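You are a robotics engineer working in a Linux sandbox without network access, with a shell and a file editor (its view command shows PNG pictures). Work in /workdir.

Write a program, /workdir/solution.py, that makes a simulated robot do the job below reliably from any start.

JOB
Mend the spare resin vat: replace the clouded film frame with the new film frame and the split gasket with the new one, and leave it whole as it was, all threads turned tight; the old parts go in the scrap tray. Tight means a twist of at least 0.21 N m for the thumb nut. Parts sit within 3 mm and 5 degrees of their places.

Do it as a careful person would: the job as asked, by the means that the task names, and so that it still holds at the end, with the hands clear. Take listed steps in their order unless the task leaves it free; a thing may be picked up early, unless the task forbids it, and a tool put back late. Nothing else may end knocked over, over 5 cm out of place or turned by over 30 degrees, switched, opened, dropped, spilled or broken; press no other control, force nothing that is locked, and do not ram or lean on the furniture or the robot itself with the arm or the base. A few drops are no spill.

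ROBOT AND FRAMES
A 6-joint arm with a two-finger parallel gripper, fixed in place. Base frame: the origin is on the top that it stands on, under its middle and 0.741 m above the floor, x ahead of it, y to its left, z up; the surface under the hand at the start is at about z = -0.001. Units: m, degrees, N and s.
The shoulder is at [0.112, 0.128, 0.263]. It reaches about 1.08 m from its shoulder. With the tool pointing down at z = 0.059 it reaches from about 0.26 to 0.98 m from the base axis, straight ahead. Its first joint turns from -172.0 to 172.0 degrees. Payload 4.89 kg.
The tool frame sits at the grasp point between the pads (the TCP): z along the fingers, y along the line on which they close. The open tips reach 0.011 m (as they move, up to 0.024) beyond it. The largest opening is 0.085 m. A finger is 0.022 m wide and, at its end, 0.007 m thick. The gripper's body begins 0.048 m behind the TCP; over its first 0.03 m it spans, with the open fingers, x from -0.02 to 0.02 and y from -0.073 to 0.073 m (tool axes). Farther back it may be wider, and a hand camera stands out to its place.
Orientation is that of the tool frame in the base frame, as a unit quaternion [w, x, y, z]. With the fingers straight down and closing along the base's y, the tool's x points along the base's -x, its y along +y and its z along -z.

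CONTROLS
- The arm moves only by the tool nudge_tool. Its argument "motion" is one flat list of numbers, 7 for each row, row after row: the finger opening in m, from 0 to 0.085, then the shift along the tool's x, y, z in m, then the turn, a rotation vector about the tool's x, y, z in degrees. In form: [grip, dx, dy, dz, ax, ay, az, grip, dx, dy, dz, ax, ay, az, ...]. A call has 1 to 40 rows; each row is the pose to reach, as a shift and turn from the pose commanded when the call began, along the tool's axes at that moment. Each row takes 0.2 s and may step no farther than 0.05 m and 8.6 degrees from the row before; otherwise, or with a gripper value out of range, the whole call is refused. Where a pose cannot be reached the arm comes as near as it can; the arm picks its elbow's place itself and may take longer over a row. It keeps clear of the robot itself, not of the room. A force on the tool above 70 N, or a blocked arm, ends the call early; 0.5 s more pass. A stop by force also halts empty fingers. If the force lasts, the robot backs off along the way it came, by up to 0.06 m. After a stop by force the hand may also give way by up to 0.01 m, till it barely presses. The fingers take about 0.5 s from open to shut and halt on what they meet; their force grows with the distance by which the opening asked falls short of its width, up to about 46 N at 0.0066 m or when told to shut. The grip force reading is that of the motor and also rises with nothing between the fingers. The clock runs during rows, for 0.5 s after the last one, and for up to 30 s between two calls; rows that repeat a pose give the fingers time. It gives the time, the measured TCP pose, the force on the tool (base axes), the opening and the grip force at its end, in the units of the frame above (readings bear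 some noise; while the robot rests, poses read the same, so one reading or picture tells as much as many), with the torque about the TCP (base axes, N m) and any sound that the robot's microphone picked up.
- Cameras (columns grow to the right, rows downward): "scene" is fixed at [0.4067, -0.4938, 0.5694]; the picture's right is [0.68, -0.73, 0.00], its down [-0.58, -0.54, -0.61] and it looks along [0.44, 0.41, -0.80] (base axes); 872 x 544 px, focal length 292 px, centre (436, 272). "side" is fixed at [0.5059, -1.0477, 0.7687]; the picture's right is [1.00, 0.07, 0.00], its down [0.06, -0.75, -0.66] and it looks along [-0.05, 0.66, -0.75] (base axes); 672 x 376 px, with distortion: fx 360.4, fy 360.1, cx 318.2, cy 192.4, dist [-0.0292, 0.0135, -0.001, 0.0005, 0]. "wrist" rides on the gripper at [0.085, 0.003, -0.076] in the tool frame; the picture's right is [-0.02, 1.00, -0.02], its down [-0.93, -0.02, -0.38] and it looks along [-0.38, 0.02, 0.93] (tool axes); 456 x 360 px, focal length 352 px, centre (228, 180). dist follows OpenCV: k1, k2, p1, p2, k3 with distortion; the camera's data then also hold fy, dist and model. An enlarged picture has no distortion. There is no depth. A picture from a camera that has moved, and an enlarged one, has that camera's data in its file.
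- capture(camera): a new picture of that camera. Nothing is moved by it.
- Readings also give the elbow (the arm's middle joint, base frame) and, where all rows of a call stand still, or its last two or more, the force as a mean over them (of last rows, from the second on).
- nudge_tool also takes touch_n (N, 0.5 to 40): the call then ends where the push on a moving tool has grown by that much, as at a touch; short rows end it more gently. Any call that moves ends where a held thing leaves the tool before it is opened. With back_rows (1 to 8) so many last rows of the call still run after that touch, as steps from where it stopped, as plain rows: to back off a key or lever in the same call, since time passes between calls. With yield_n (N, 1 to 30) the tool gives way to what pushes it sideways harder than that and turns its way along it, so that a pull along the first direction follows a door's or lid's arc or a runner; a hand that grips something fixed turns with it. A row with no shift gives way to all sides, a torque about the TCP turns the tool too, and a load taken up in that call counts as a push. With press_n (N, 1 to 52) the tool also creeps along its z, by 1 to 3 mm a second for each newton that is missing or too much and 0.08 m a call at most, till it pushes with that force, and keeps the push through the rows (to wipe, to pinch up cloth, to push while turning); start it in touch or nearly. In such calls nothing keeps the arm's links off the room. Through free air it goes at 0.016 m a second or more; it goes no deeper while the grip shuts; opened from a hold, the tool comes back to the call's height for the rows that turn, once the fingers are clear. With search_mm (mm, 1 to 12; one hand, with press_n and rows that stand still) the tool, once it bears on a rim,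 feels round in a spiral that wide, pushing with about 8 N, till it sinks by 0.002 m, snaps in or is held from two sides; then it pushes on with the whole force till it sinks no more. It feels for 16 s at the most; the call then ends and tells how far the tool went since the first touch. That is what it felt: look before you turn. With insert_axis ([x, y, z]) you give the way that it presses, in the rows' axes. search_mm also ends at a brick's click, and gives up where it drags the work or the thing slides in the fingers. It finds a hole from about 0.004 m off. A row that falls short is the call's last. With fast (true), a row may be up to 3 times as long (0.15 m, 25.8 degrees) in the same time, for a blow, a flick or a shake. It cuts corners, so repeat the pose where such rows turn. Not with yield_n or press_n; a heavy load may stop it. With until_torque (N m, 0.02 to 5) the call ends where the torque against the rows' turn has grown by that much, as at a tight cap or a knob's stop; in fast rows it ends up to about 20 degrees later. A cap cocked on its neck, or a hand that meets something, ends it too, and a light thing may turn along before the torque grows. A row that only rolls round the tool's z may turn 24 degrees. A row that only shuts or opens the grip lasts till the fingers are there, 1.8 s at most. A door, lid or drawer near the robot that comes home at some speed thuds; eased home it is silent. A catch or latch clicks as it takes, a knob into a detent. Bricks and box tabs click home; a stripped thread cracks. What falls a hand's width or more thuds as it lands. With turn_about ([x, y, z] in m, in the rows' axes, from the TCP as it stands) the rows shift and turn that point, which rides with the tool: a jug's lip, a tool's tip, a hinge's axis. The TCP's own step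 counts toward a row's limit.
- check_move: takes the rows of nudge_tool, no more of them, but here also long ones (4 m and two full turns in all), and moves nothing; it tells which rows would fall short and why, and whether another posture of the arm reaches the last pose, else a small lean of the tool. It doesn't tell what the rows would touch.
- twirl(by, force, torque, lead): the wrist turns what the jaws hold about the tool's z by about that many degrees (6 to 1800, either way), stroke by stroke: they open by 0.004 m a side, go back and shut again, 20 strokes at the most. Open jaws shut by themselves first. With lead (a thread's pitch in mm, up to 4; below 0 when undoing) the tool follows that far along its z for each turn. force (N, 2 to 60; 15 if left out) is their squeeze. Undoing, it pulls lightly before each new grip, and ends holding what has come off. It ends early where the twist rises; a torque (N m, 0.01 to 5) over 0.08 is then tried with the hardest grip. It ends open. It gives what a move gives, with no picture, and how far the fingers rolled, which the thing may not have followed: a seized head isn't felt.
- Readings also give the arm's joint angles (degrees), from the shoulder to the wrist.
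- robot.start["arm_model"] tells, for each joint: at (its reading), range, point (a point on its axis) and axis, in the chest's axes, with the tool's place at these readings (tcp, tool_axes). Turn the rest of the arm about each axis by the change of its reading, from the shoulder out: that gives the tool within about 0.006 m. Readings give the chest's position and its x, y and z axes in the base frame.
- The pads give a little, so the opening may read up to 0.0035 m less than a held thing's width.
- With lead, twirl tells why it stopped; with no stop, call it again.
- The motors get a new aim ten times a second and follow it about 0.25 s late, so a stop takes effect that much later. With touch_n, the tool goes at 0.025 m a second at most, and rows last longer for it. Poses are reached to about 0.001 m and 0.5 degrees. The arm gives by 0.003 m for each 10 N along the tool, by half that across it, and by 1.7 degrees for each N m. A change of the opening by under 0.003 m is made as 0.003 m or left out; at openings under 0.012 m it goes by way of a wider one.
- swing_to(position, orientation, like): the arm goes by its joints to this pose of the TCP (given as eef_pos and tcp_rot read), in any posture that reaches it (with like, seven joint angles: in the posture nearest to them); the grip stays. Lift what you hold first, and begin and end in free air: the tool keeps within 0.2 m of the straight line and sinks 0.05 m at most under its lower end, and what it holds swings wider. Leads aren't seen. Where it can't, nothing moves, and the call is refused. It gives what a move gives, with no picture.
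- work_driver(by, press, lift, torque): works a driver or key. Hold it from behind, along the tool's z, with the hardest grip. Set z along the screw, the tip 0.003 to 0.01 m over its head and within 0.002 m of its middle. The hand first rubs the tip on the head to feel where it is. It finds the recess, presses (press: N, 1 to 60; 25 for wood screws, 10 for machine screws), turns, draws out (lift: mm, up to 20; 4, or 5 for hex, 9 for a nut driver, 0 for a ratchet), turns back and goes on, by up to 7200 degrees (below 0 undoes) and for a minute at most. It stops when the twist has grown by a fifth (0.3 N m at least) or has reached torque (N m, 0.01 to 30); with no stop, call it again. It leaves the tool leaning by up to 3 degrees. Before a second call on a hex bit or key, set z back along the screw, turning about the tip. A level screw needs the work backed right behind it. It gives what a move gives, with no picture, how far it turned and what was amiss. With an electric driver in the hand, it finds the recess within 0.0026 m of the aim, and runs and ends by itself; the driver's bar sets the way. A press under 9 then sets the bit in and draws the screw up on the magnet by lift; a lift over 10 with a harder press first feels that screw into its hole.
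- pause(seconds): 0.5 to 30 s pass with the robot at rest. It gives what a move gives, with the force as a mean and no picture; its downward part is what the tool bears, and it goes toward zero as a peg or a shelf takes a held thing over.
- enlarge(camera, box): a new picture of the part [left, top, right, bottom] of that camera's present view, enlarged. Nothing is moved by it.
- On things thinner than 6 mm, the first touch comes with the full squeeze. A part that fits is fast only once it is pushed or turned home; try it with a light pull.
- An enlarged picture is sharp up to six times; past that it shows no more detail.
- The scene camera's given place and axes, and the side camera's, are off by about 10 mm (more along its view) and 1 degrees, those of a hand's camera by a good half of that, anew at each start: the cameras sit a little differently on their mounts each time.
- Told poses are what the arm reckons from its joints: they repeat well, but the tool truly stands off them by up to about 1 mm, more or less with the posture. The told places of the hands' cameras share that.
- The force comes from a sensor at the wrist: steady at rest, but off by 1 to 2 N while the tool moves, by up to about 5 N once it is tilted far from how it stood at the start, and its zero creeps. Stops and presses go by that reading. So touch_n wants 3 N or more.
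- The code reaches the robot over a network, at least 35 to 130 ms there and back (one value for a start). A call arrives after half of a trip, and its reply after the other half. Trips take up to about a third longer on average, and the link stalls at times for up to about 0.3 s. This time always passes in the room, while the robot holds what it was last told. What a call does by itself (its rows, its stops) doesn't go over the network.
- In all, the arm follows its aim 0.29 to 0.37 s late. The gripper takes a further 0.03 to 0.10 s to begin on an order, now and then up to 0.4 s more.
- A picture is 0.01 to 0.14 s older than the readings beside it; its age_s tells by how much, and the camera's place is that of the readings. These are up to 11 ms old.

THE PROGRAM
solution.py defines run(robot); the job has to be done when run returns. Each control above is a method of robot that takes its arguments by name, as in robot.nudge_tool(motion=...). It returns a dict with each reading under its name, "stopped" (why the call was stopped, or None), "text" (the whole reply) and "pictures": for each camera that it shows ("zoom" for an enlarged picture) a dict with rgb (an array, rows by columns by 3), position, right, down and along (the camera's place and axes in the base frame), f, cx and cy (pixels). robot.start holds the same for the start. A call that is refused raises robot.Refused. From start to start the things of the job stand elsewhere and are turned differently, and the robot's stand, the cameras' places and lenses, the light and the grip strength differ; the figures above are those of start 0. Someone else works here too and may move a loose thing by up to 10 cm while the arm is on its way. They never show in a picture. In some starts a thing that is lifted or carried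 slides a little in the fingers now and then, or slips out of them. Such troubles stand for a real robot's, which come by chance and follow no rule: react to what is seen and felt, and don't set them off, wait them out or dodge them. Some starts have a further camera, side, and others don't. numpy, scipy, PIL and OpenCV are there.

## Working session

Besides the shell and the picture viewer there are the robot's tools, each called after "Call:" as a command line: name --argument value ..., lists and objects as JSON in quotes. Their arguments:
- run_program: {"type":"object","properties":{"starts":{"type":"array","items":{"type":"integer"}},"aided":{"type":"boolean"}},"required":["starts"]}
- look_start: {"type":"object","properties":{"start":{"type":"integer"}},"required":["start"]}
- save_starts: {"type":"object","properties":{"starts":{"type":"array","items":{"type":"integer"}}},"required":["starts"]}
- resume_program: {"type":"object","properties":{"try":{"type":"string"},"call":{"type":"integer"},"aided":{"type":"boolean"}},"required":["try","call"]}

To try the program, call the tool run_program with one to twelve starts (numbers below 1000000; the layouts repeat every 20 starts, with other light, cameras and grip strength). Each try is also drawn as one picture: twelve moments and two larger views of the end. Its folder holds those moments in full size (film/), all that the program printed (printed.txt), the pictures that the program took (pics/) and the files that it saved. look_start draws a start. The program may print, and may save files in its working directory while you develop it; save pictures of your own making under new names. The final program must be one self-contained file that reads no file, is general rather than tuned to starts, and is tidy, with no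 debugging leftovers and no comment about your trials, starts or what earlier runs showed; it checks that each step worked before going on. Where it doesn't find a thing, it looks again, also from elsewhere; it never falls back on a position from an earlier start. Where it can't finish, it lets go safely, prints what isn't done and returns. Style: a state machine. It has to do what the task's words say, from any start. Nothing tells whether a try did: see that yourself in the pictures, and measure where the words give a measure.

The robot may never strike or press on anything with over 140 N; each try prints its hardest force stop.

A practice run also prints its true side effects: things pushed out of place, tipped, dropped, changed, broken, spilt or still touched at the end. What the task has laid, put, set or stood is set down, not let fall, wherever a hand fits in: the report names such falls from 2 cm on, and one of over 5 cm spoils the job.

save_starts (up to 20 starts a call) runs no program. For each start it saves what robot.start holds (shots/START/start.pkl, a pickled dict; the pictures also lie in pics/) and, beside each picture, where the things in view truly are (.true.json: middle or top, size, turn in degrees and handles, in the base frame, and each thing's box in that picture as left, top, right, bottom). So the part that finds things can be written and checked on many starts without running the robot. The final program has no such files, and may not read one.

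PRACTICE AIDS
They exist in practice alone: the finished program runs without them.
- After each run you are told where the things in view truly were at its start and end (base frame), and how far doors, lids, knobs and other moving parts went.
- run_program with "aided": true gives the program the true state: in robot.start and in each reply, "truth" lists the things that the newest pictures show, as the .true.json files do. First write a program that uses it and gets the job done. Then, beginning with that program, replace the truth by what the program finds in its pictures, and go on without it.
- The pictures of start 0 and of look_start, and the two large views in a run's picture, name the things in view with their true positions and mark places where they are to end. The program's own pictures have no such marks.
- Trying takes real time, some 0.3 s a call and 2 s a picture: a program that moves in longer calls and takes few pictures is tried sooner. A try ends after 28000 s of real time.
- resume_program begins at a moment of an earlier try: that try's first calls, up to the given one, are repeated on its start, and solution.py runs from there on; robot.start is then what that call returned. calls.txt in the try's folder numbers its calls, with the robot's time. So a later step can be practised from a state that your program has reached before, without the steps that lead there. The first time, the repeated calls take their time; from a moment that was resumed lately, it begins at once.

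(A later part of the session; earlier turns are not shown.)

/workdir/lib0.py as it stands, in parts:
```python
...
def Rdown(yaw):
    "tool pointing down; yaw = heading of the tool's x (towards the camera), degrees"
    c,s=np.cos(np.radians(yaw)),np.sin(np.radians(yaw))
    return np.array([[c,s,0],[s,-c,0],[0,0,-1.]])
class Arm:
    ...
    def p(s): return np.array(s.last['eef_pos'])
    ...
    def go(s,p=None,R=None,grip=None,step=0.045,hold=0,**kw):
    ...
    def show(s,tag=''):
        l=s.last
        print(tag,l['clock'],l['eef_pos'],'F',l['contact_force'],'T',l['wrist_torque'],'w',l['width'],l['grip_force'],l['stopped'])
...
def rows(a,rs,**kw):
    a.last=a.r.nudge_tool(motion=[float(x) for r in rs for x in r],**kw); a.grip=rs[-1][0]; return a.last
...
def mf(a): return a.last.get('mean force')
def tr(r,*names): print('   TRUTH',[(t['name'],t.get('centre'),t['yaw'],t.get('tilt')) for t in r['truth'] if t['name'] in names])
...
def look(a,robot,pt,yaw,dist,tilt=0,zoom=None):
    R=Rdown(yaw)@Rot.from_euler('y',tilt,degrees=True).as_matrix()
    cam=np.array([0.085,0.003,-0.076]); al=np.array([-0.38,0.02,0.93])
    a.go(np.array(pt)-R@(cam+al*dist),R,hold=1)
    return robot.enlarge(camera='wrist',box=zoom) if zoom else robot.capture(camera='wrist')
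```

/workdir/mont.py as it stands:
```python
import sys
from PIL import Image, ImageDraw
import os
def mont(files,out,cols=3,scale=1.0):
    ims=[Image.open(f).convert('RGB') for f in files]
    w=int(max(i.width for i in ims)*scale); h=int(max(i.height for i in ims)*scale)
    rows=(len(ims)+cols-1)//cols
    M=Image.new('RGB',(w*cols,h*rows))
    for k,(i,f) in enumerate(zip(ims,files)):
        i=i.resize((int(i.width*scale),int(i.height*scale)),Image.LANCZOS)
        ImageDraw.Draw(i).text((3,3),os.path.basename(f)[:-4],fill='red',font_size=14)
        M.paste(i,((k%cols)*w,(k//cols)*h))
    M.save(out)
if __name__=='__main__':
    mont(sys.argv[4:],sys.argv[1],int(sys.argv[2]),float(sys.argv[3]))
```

View /workdir/tmp/a.png

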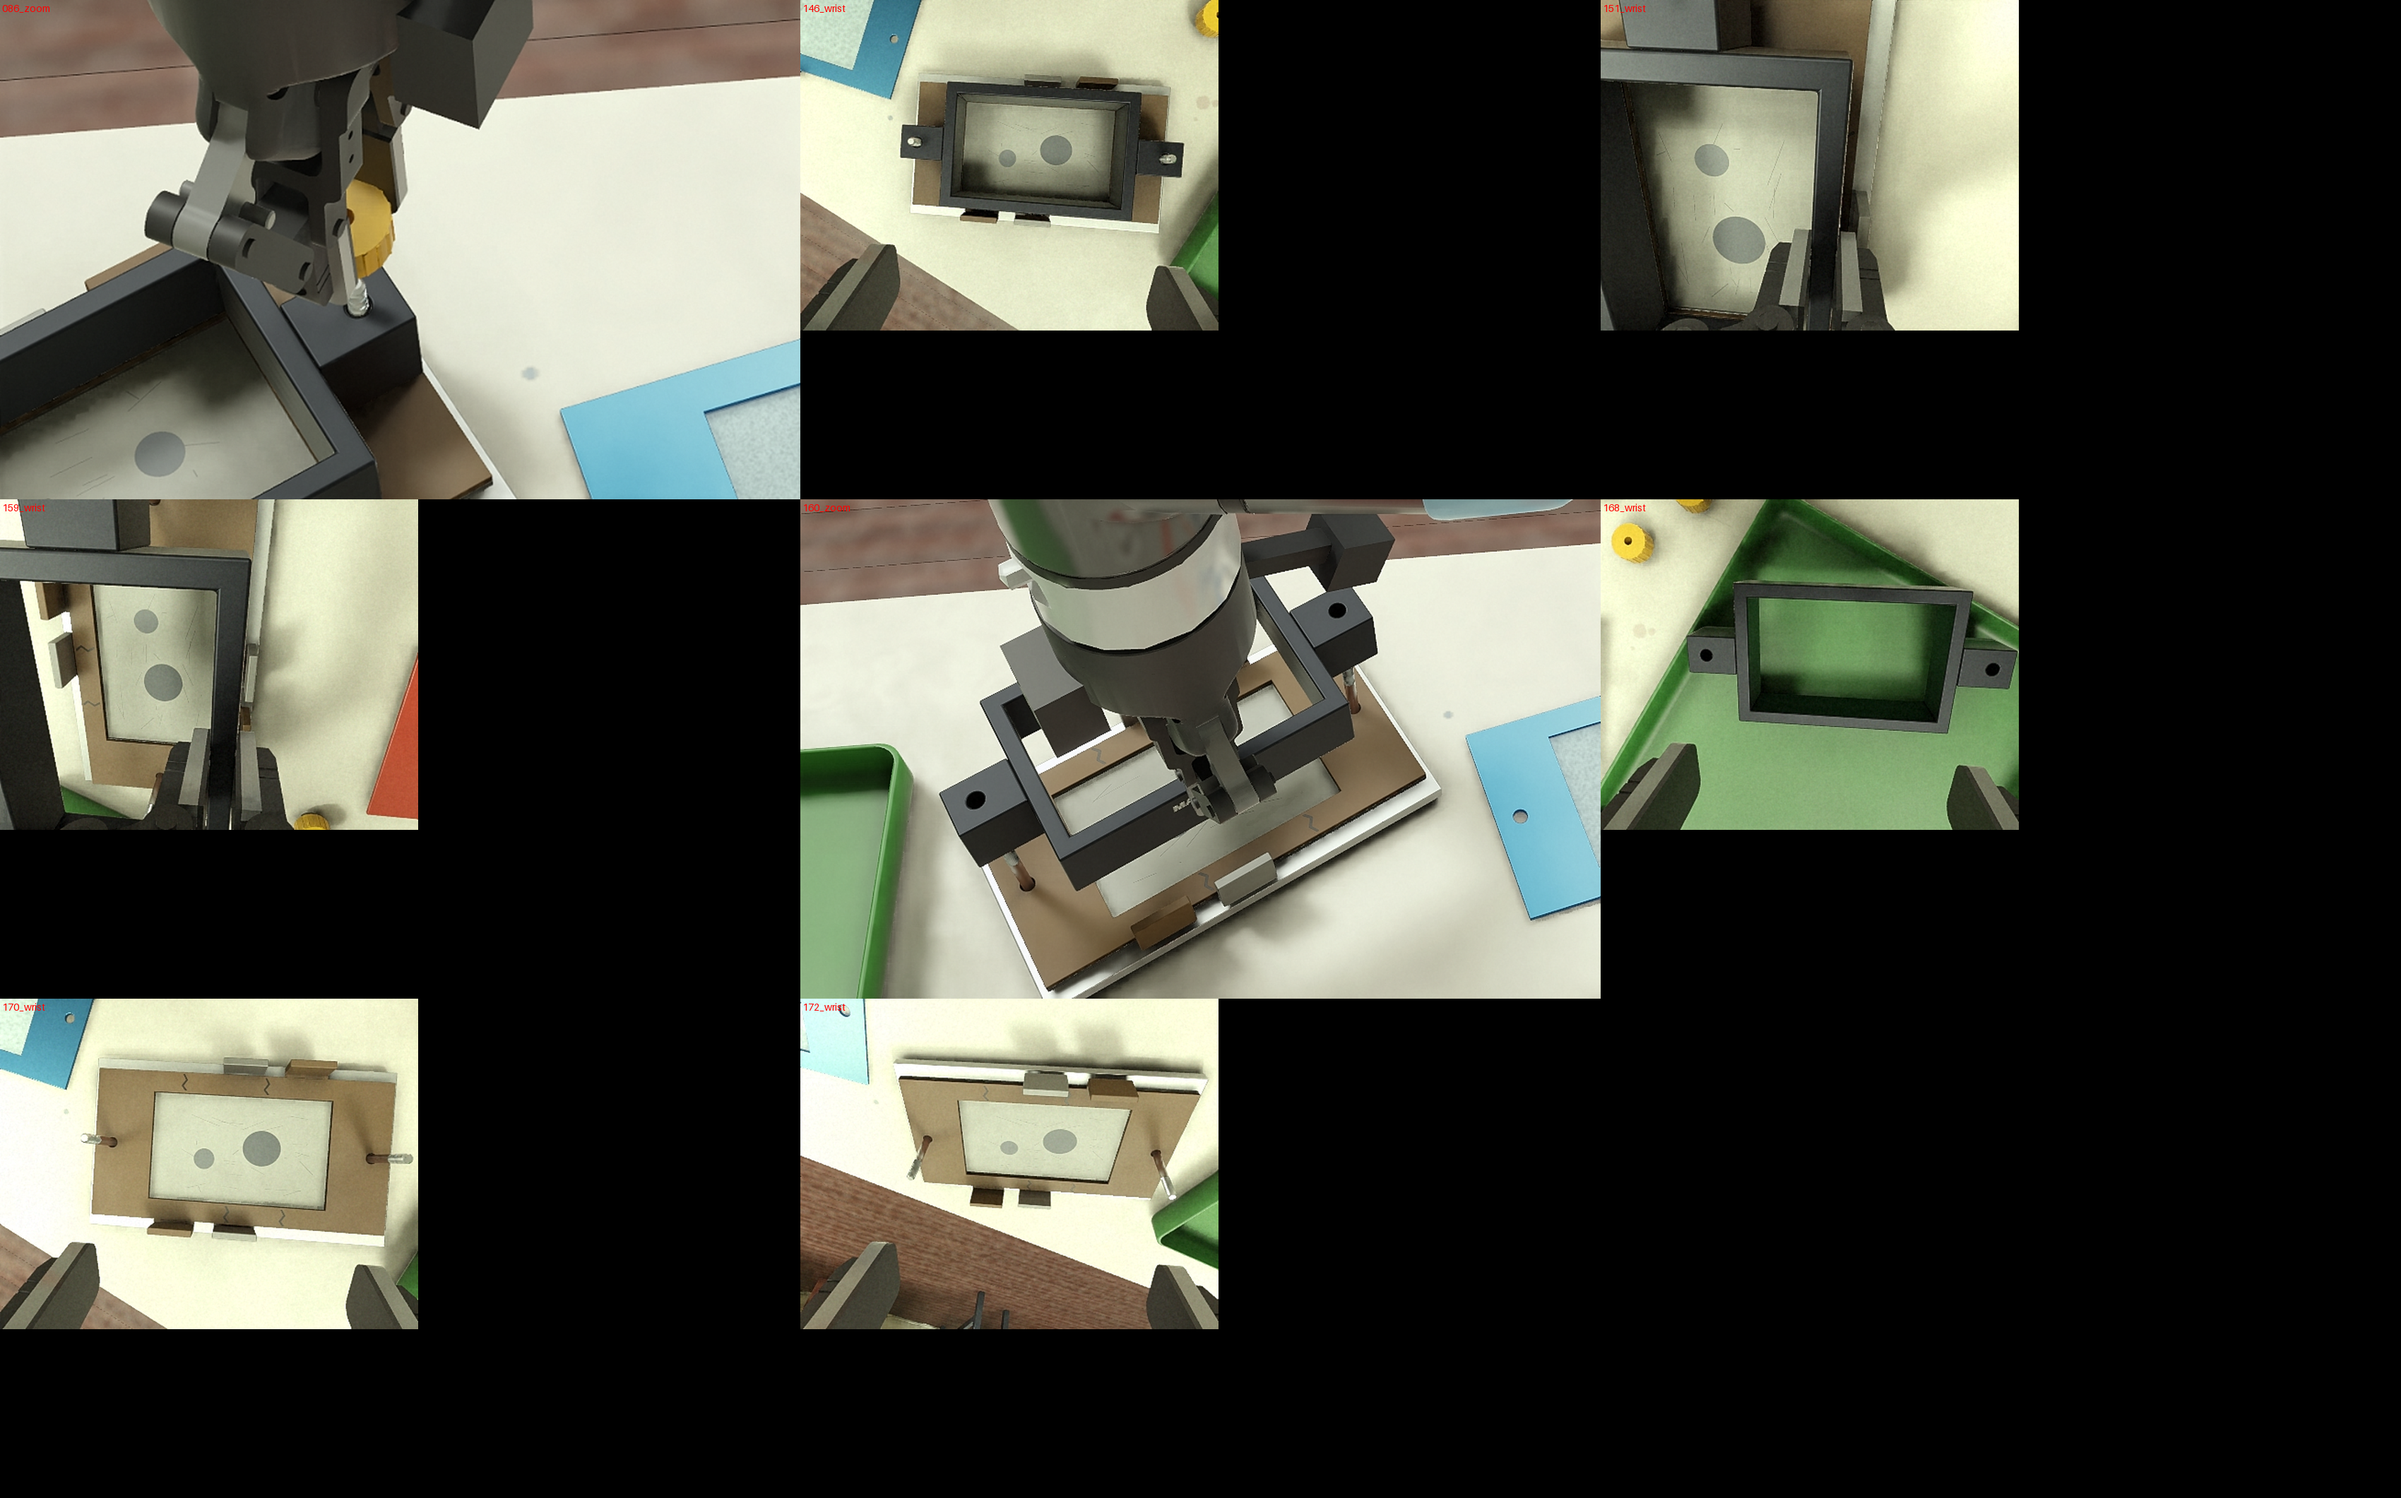

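Call:
resume_program --try "007_start10" --call 133 --aided true

```text
start 10: the program ran to its end; ended at 346 s after 62 calls; force stops 0; side effects: none; picture: runs/008_start10/film.png
truly, at the start (base frame, m): vat carrier middle [0.589, 0.155, 0.028], turned 39.0 degrees; new film frame middle [0.348, 0.106, 0.008], turned 25.0 degrees; new gasket middle [0.285, 0.242, 0.008], turned 25.0 degrees; vat body middle [0.589, 0.155, 0.03], turned 39.0 degrees; dust cover middle [0.589, 0.155, 0.054], turned 39.0 degrees; thumb nut middle [0.52, 0.099, 0.056], turned 39.0 degrees; thumb nut middle [0.659, 0.211, 0.056], turned -10.0 degrees; clouded film frame middle [0.589, 0.155, 0.019], turned 39.0 degrees; split gasket middle [0.589, 0.155, 0.022], turned 39.0 degrees; scrap tray top [0.841, 0.317, 0.002], turned 11.0 degrees
truly, at the end (base frame, m): vat carrier middle [0.588, 0.155, 0.028], turned 39.0 degrees; new film frame middle [0.348, 0.106, 0.008], turned 25.0 degrees; new gasket middle [0.285, 0.242, 0.008], turned 25.0 degrees; vat body middle [0.794, 0.378, 0.034], turned 40.0 degrees; dust cover middle [0.501, 0.341, 0.011], turned 39.0 degrees; thumb nut middle [0.621, 0.331, 0.007], turned 82.0 degrees; thumb nut middle [0.631, 0.39, 0.007], turned 60.0 degrees; clouded film frame middle [0.856, 0.243, 0.033], turned 12.0 degrees; split gasket middle [0.817, 0.236, 0.025], turned 11.0 degrees; scrap tray top [0.842, 0.318, 0.002], turned 11.0 degrees; scrap tray middle [0.842, 0.318, 0.012], turned 11.0 degrees
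.5] [ 4.6 -1.4  0.8] [0.0, 0.01, -0.05]
[0, 1] 1 [ -0.1   0.4 -61.2] [ 1.4 -2.1  0.2] [-0.02, -0.02, -0.06]
[0, 1] 1 [ -0.1   0.5 -61.1] [-0.5 -4.   0.6] [-0.06, -0.02, -0.04]
[0, 1] 1 [  0.1   1.6 -60.7] [-0.3 -5.6  0.4] [-0.01, -0.08, 0.04]
[0, 1] -1 [  0.4  -0.7 -60.7] [-0.3  1.   0. ] [0.05, 0.02, 0.03]
[0, 1] -1 [  0.4  -0.8 -60.7] [ 1.   4.5 -1.1] [0.08, 0.01, 0.02]
[0, 1] -1 [  0.3  -1.  -60.8] [-0.7  6.8 -1.2] [0.07, 0.13, -0.02]
lift [-0.21, -0.11, -0.24] 289.5 [0.5839, 0.2234, 0.1007] F [-0.2, -0.2, -0.4] T [0.03, -0.01, 0.0] w 0.0047 41.1 None
   TRUTH [('split gasket', [0.589, 0.156, 0.081], 39.0, 0)]
down 294.4 [0.8445, 0.2984, 0.056] F [0.4, 0.3, 0.4] T [-0.03, 0.08, -0.01] w 0.0047 40.7 stopped in row 4: the force on the tool changed by as much as was asked; the commanded pose now lies on the row's line, as far along as the tool got
   TRUTH [('vat carrier', [0.589, 0.156, 0.028], 39.0, 0), ('split gasket', [0.817, 0.236, 0.025], 11.0, 8)]
[0.1, -0.05, 0.49]
free 303.2 [0.5544, 0.1994, 0.1197] F [0.1, -0.1, 0.4] T [-0.01, 0.01, 0.01] w 0.0205 0.2 None
at tab 306.6 [0.5538, 0.1991, 0.038] F [-0.2, 0.0, 0.6] T [-0.03, -0.01, 0.02] w 0.0205 0.0 None
gripped 307.8 [0.5538, 0.1992, 0.0381] F [-0.2, 0.0, 0.7] T [0.0, 0.0, 0.01] w 0.0047 40.6 None
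lift [-0.13, 0.11, -0.66] 309.9 [0.5536, 0.1993, 0.0479] F [-0.2, 0.2, -0.7] T [-0.01, 0.03, -0.01] w 0.0047 41.5 None
lift [-0.01, 0.0, -1.06] 312.0 [0.5538, 0.1993, 0.0579] F [-0.2, -0.2, -1.1] T [0.04, 0.03, 0.01] w 0.0047 41.0 None
lift [0.04, 0.0, -1.09] 314.8 [0.5538, 0.1997, 0.0983] F [0.1, 0.0, -1.1] T [0.02, 0.08, -0.01] w 0.0047 41.5 None
   TRUTH [('clouded film frame', [0.589, 0.156, 0.079], 39.0, 0)]
down 319.7 [0.8443, 0.2985, 0.0552] F [-1.4, -0.1, 6.2] T [-0.01, 0.17, -0.01] w 0.0047 41.0 stopped in row 4: the force on the tool changed by as much as was asked; the commanded pose now lies on the row's line, as far along as the tool got
   TRUTH [('vat carrier', [0.589, 0.156, 0.028], 39.0, 0), ('split gasket', [0.817, 0.236, 0.025], 11.0, 8)]
[0.03, 0.48, 0.44]
stud 337.0 [0.5197, 0.0994, 0.0602] F [0.1, 0.6, 0.7] T [-0.04, 0.08, 0.04] w 0.0058 42.0 None
lift [1.77, 1.63, -5.52] 338.5 [0.5197, 0.0997, 0.0621] F [1.9, 1.7, -5.8] T [0.01, 0.08, 0.02] w 0.0058 43.2 None
lift [1.54, 1.57, -5.68] 340.1 [0.5205, 0.0991, 0.0664] F [1.3, 1.3, -5.5] T [0.05, 0.03, 0.02] w 0.0058 42.2 None
lift [1.84, 1.64, -6.0] 341.6 [0.52, 0.0993, 0.0702] F [1.2, 0.9, -5.6] T [0.0, 0.09, -0.04] w 0.0058 43.3 None
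```

```bash
cd /workdir; D=$(ls -d runs/* | tail -1); cut -c1-150 $D/printed.txt | head -13; python3 mont.py tmp/a.png 3 1.2 $(ls $D/pics/*wrist.png $D/pics/*zoom.png | sort | tail -9)
```

```text
[-0.13, -0.21, 0.23]
free 258.3 [0.5836, 0.2242, 0.1203] F [0.0, -0.3, 0.3] T [0.02, 0.02, 0.03] w 0.0205 0.0 None
at tab 261.5 [0.5839, 0.2235, 0.0412] F [0.0, 0.0, 0.8] T [-0.04, 0.03, 0.01] w 0.0205 0.0 None
gripped 262.6 [0.5838, 0.2235, 0.0411] F [0.3, 0.1, 1.0] T [-0.01, -0.05, 0.04] w 0.0047 40.5 None
lift [0.08, 0.06, -0.58] 264.8 [0.5837, 0.2237, 0.0514] F [0.0, -0.1, -0.5] T [0.01, 0.02, -0.02] w 0.0047 41.0 None
lift [0.14, -0.17, -0.6] 266.9 [0.5838, 0.2237, 0.0605] F [0.2, -0.1, -0.9] T [0.01, 0.03, -0.01] w 0.0047 41.2 None
[1, 0] 1 [  1.3   0.2 -61.1] [-0.3 -0.1  0.6] [0.01, 0.02, 0.01]
[1, 0] 1 [  1.5   0.2 -61.1] [-3.5  0.5  0.8] [0.04, 0.04, 0.06]
[1, 0] 1 [  1.5   0.1 -61.2] [-4.   0.7  0.7] [0.07, -0.01, 0.05]
[1, 0] -1 [ -0.4  -0.2 -60.7] [0.6 0.2 0.3] [-0.01, 0.01, -0.04]
[1, 0] -1 [ -0.8  -0.3 -60.2] [ 4.1 -1.3  0.5] [-0.06, 0.02, -0.03]
[1, 0] -1 [ -0.9  -0.4 -60.5] [ 4.6 -1.4  0.8] [0.0, 0.01, -0.05]
[0, 1] 1 [ -0.1   0.4 -61.2] [ 1.4 -2.1  0.2] [-0.02, -0.02, -0.06]
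```

View /workdir/tmp/a.png

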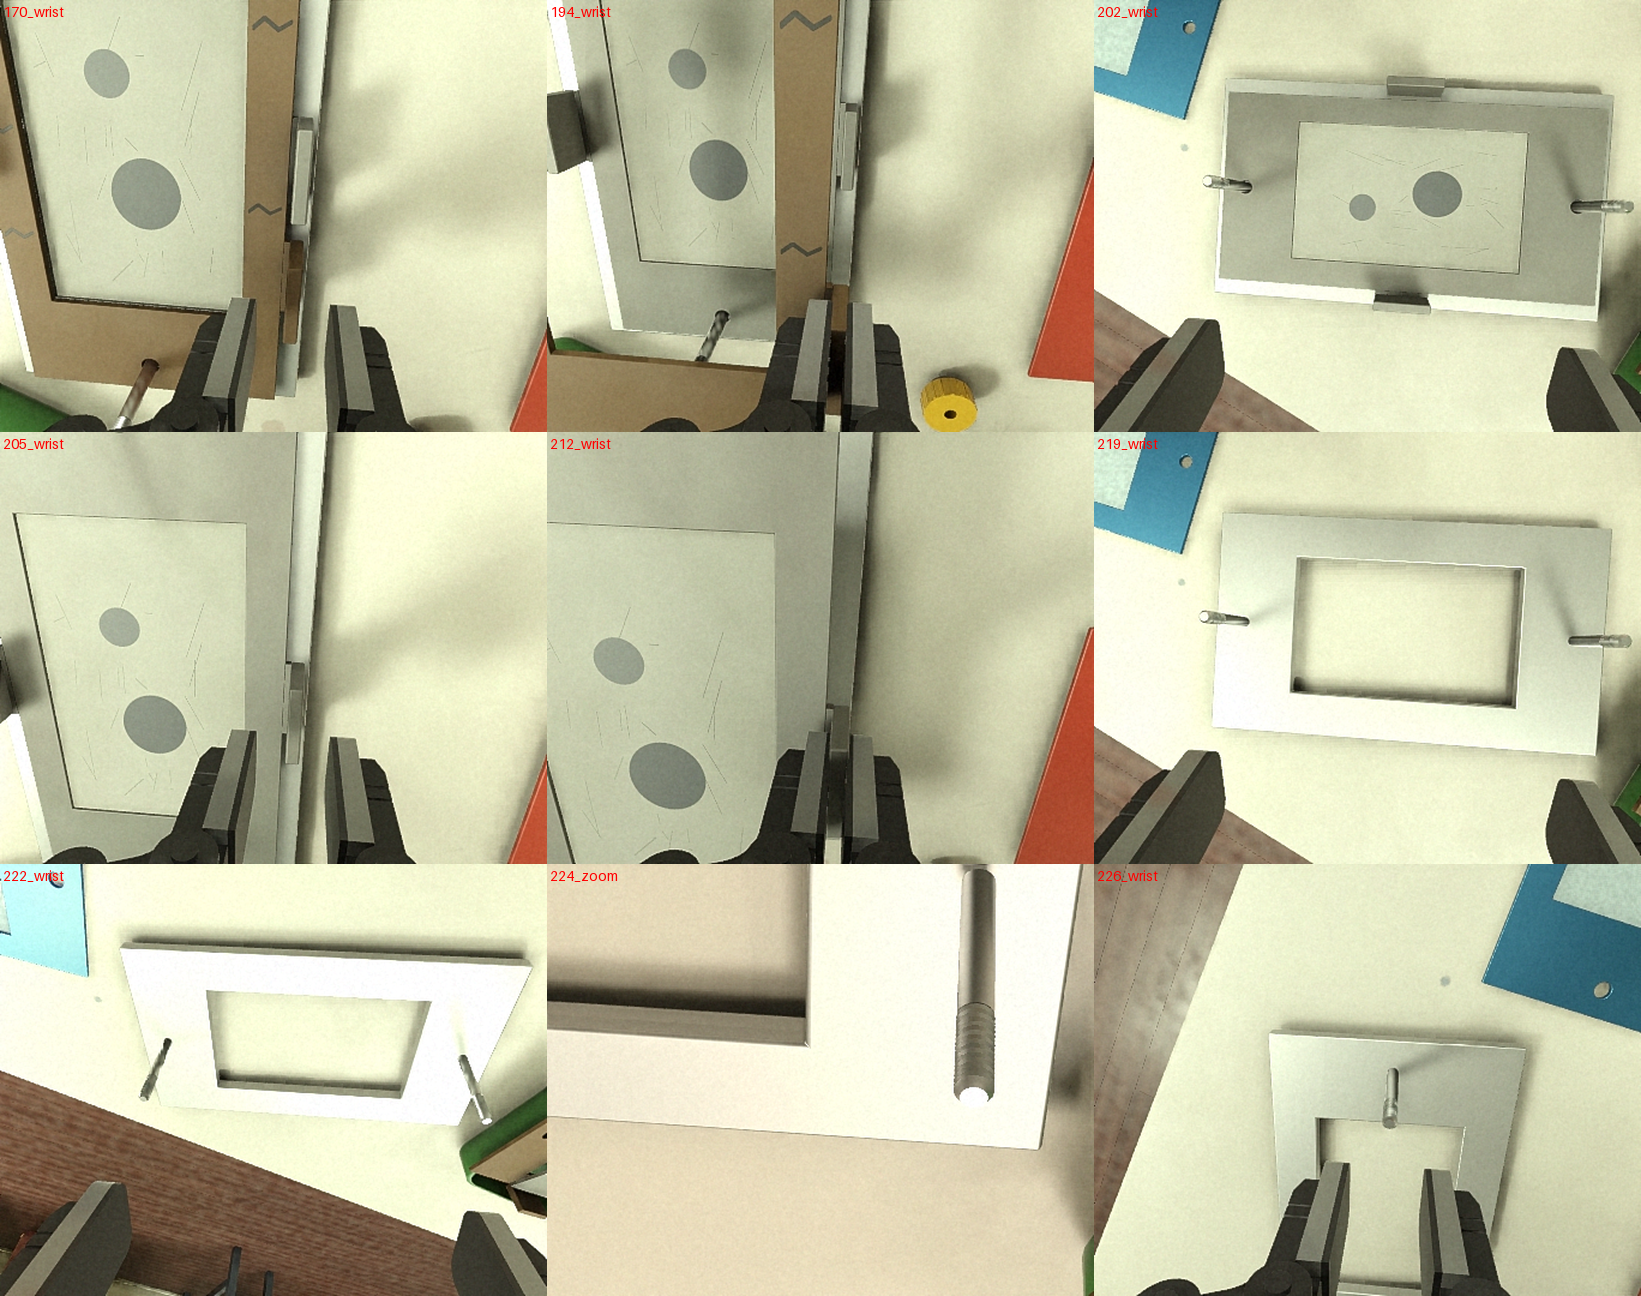

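```bash
cd /workdir
cat lib0.py > solution.py; cat >> solution.py <<'EOF'
def run(robot):
    a=Arm(robot)
    T={t['name']:t for t in robot.start['truth']}
    b=T['vat body']; s=b['size'][0]/0.203; c=np.array(b['centre']); yaw=b['yaw']
    u=np.array([np.cos(np.radians(yaw)),np.sin(np.radians(yaw)),0]); v=np.array([-u[1],u[0],0]); z=np.array([0,0,1.])
    j1=np.degrees(np.arctan2(c[1],c[0]-0.06)-np.arcsin(0.134/np.hypot(c[1],c[0]-0.06)))
    if abs((j1+180-yaw+180)%360-180)>90: yaw+=180
    R=Rdown(yaw)
    a.go([a.p[0],a.p[1],0.33])
    a.go([c[0],c[1],0.33],R)
    f=np.array(T['new film frame']['centre'])
    look(a,robot,(c+f)/2,yaw,0.38,0)
    h=np.array(T['dust cover']['centre'])
    a.go(h+z*0.07,R,0.035); a.go(h+z*0.025); a.go(grip=0); a.go(h+z*0.06,step=0.005)
    t=T['scrap tray']; t=np.array(t.get('centre',t.get('top'))); t[2]=0
    a.go(t+z*0.12); a.go(t+z*0.05); a.go(t+z*0.02,step=0.003,touch_n=4); a.go(grip=0.035); a.go(t+z*0.14)
    side=np.sign((f-c)@v)
    g=c+v*side*0.042*s+z*0.0165*s
    a.go(g+z*0.08,R,0.024)
    a.go(g+z*0.03,R,0.0)
    a.go(g+z*0.01,step=0.002,touch_n=4); top=a.p[2]-0.024; print('top',top-g[2])
    a.go(a.p+z*0.005,grip=0.024)
    g[2]=top
    a.go(g+z*(0.0245-0.016*s),step=0.003,touch_n=4); a.show('at wall')
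    a.go(grip=0); a.show('gripped')
    for k in range(5):
        rows(a,[[0,0,0,-0.002*i,0,0,0] for i in (1,2,3,4,5,5,5)]); a.show(f'lift {mf(a)}')
        tr(robot.capture(camera='wrist'),'vat body','vat carrier')
    def zoom():
        P=robot.start['pictures']['scene']; d=c-P['position']; k=P['f']/(d@P['along']); x=P['cx']+k*d@P['right']; y=P['cy']+k*d@P['down']; w=k*0.22
        x=np.clip(x,w,872-w); y=np.clip(y,w*.625,544-w*.625)
        tr(robot.enlarge(camera='scene',box=[int(x-w),int(y-w*.625),int(x+w),int(y+w*.625)]),'vat carrier','new film frame','new gasket')
    a.last=robot.pause(seconds=3); a.show('pause')
    zoom()
    a.go(a.p-z*0.06,step=0.003,touch_n=20); a.show('down')
    a.go(grip=0.024); a.go(a.p+z*0.08)
EOF
```

```text
(no output)
```

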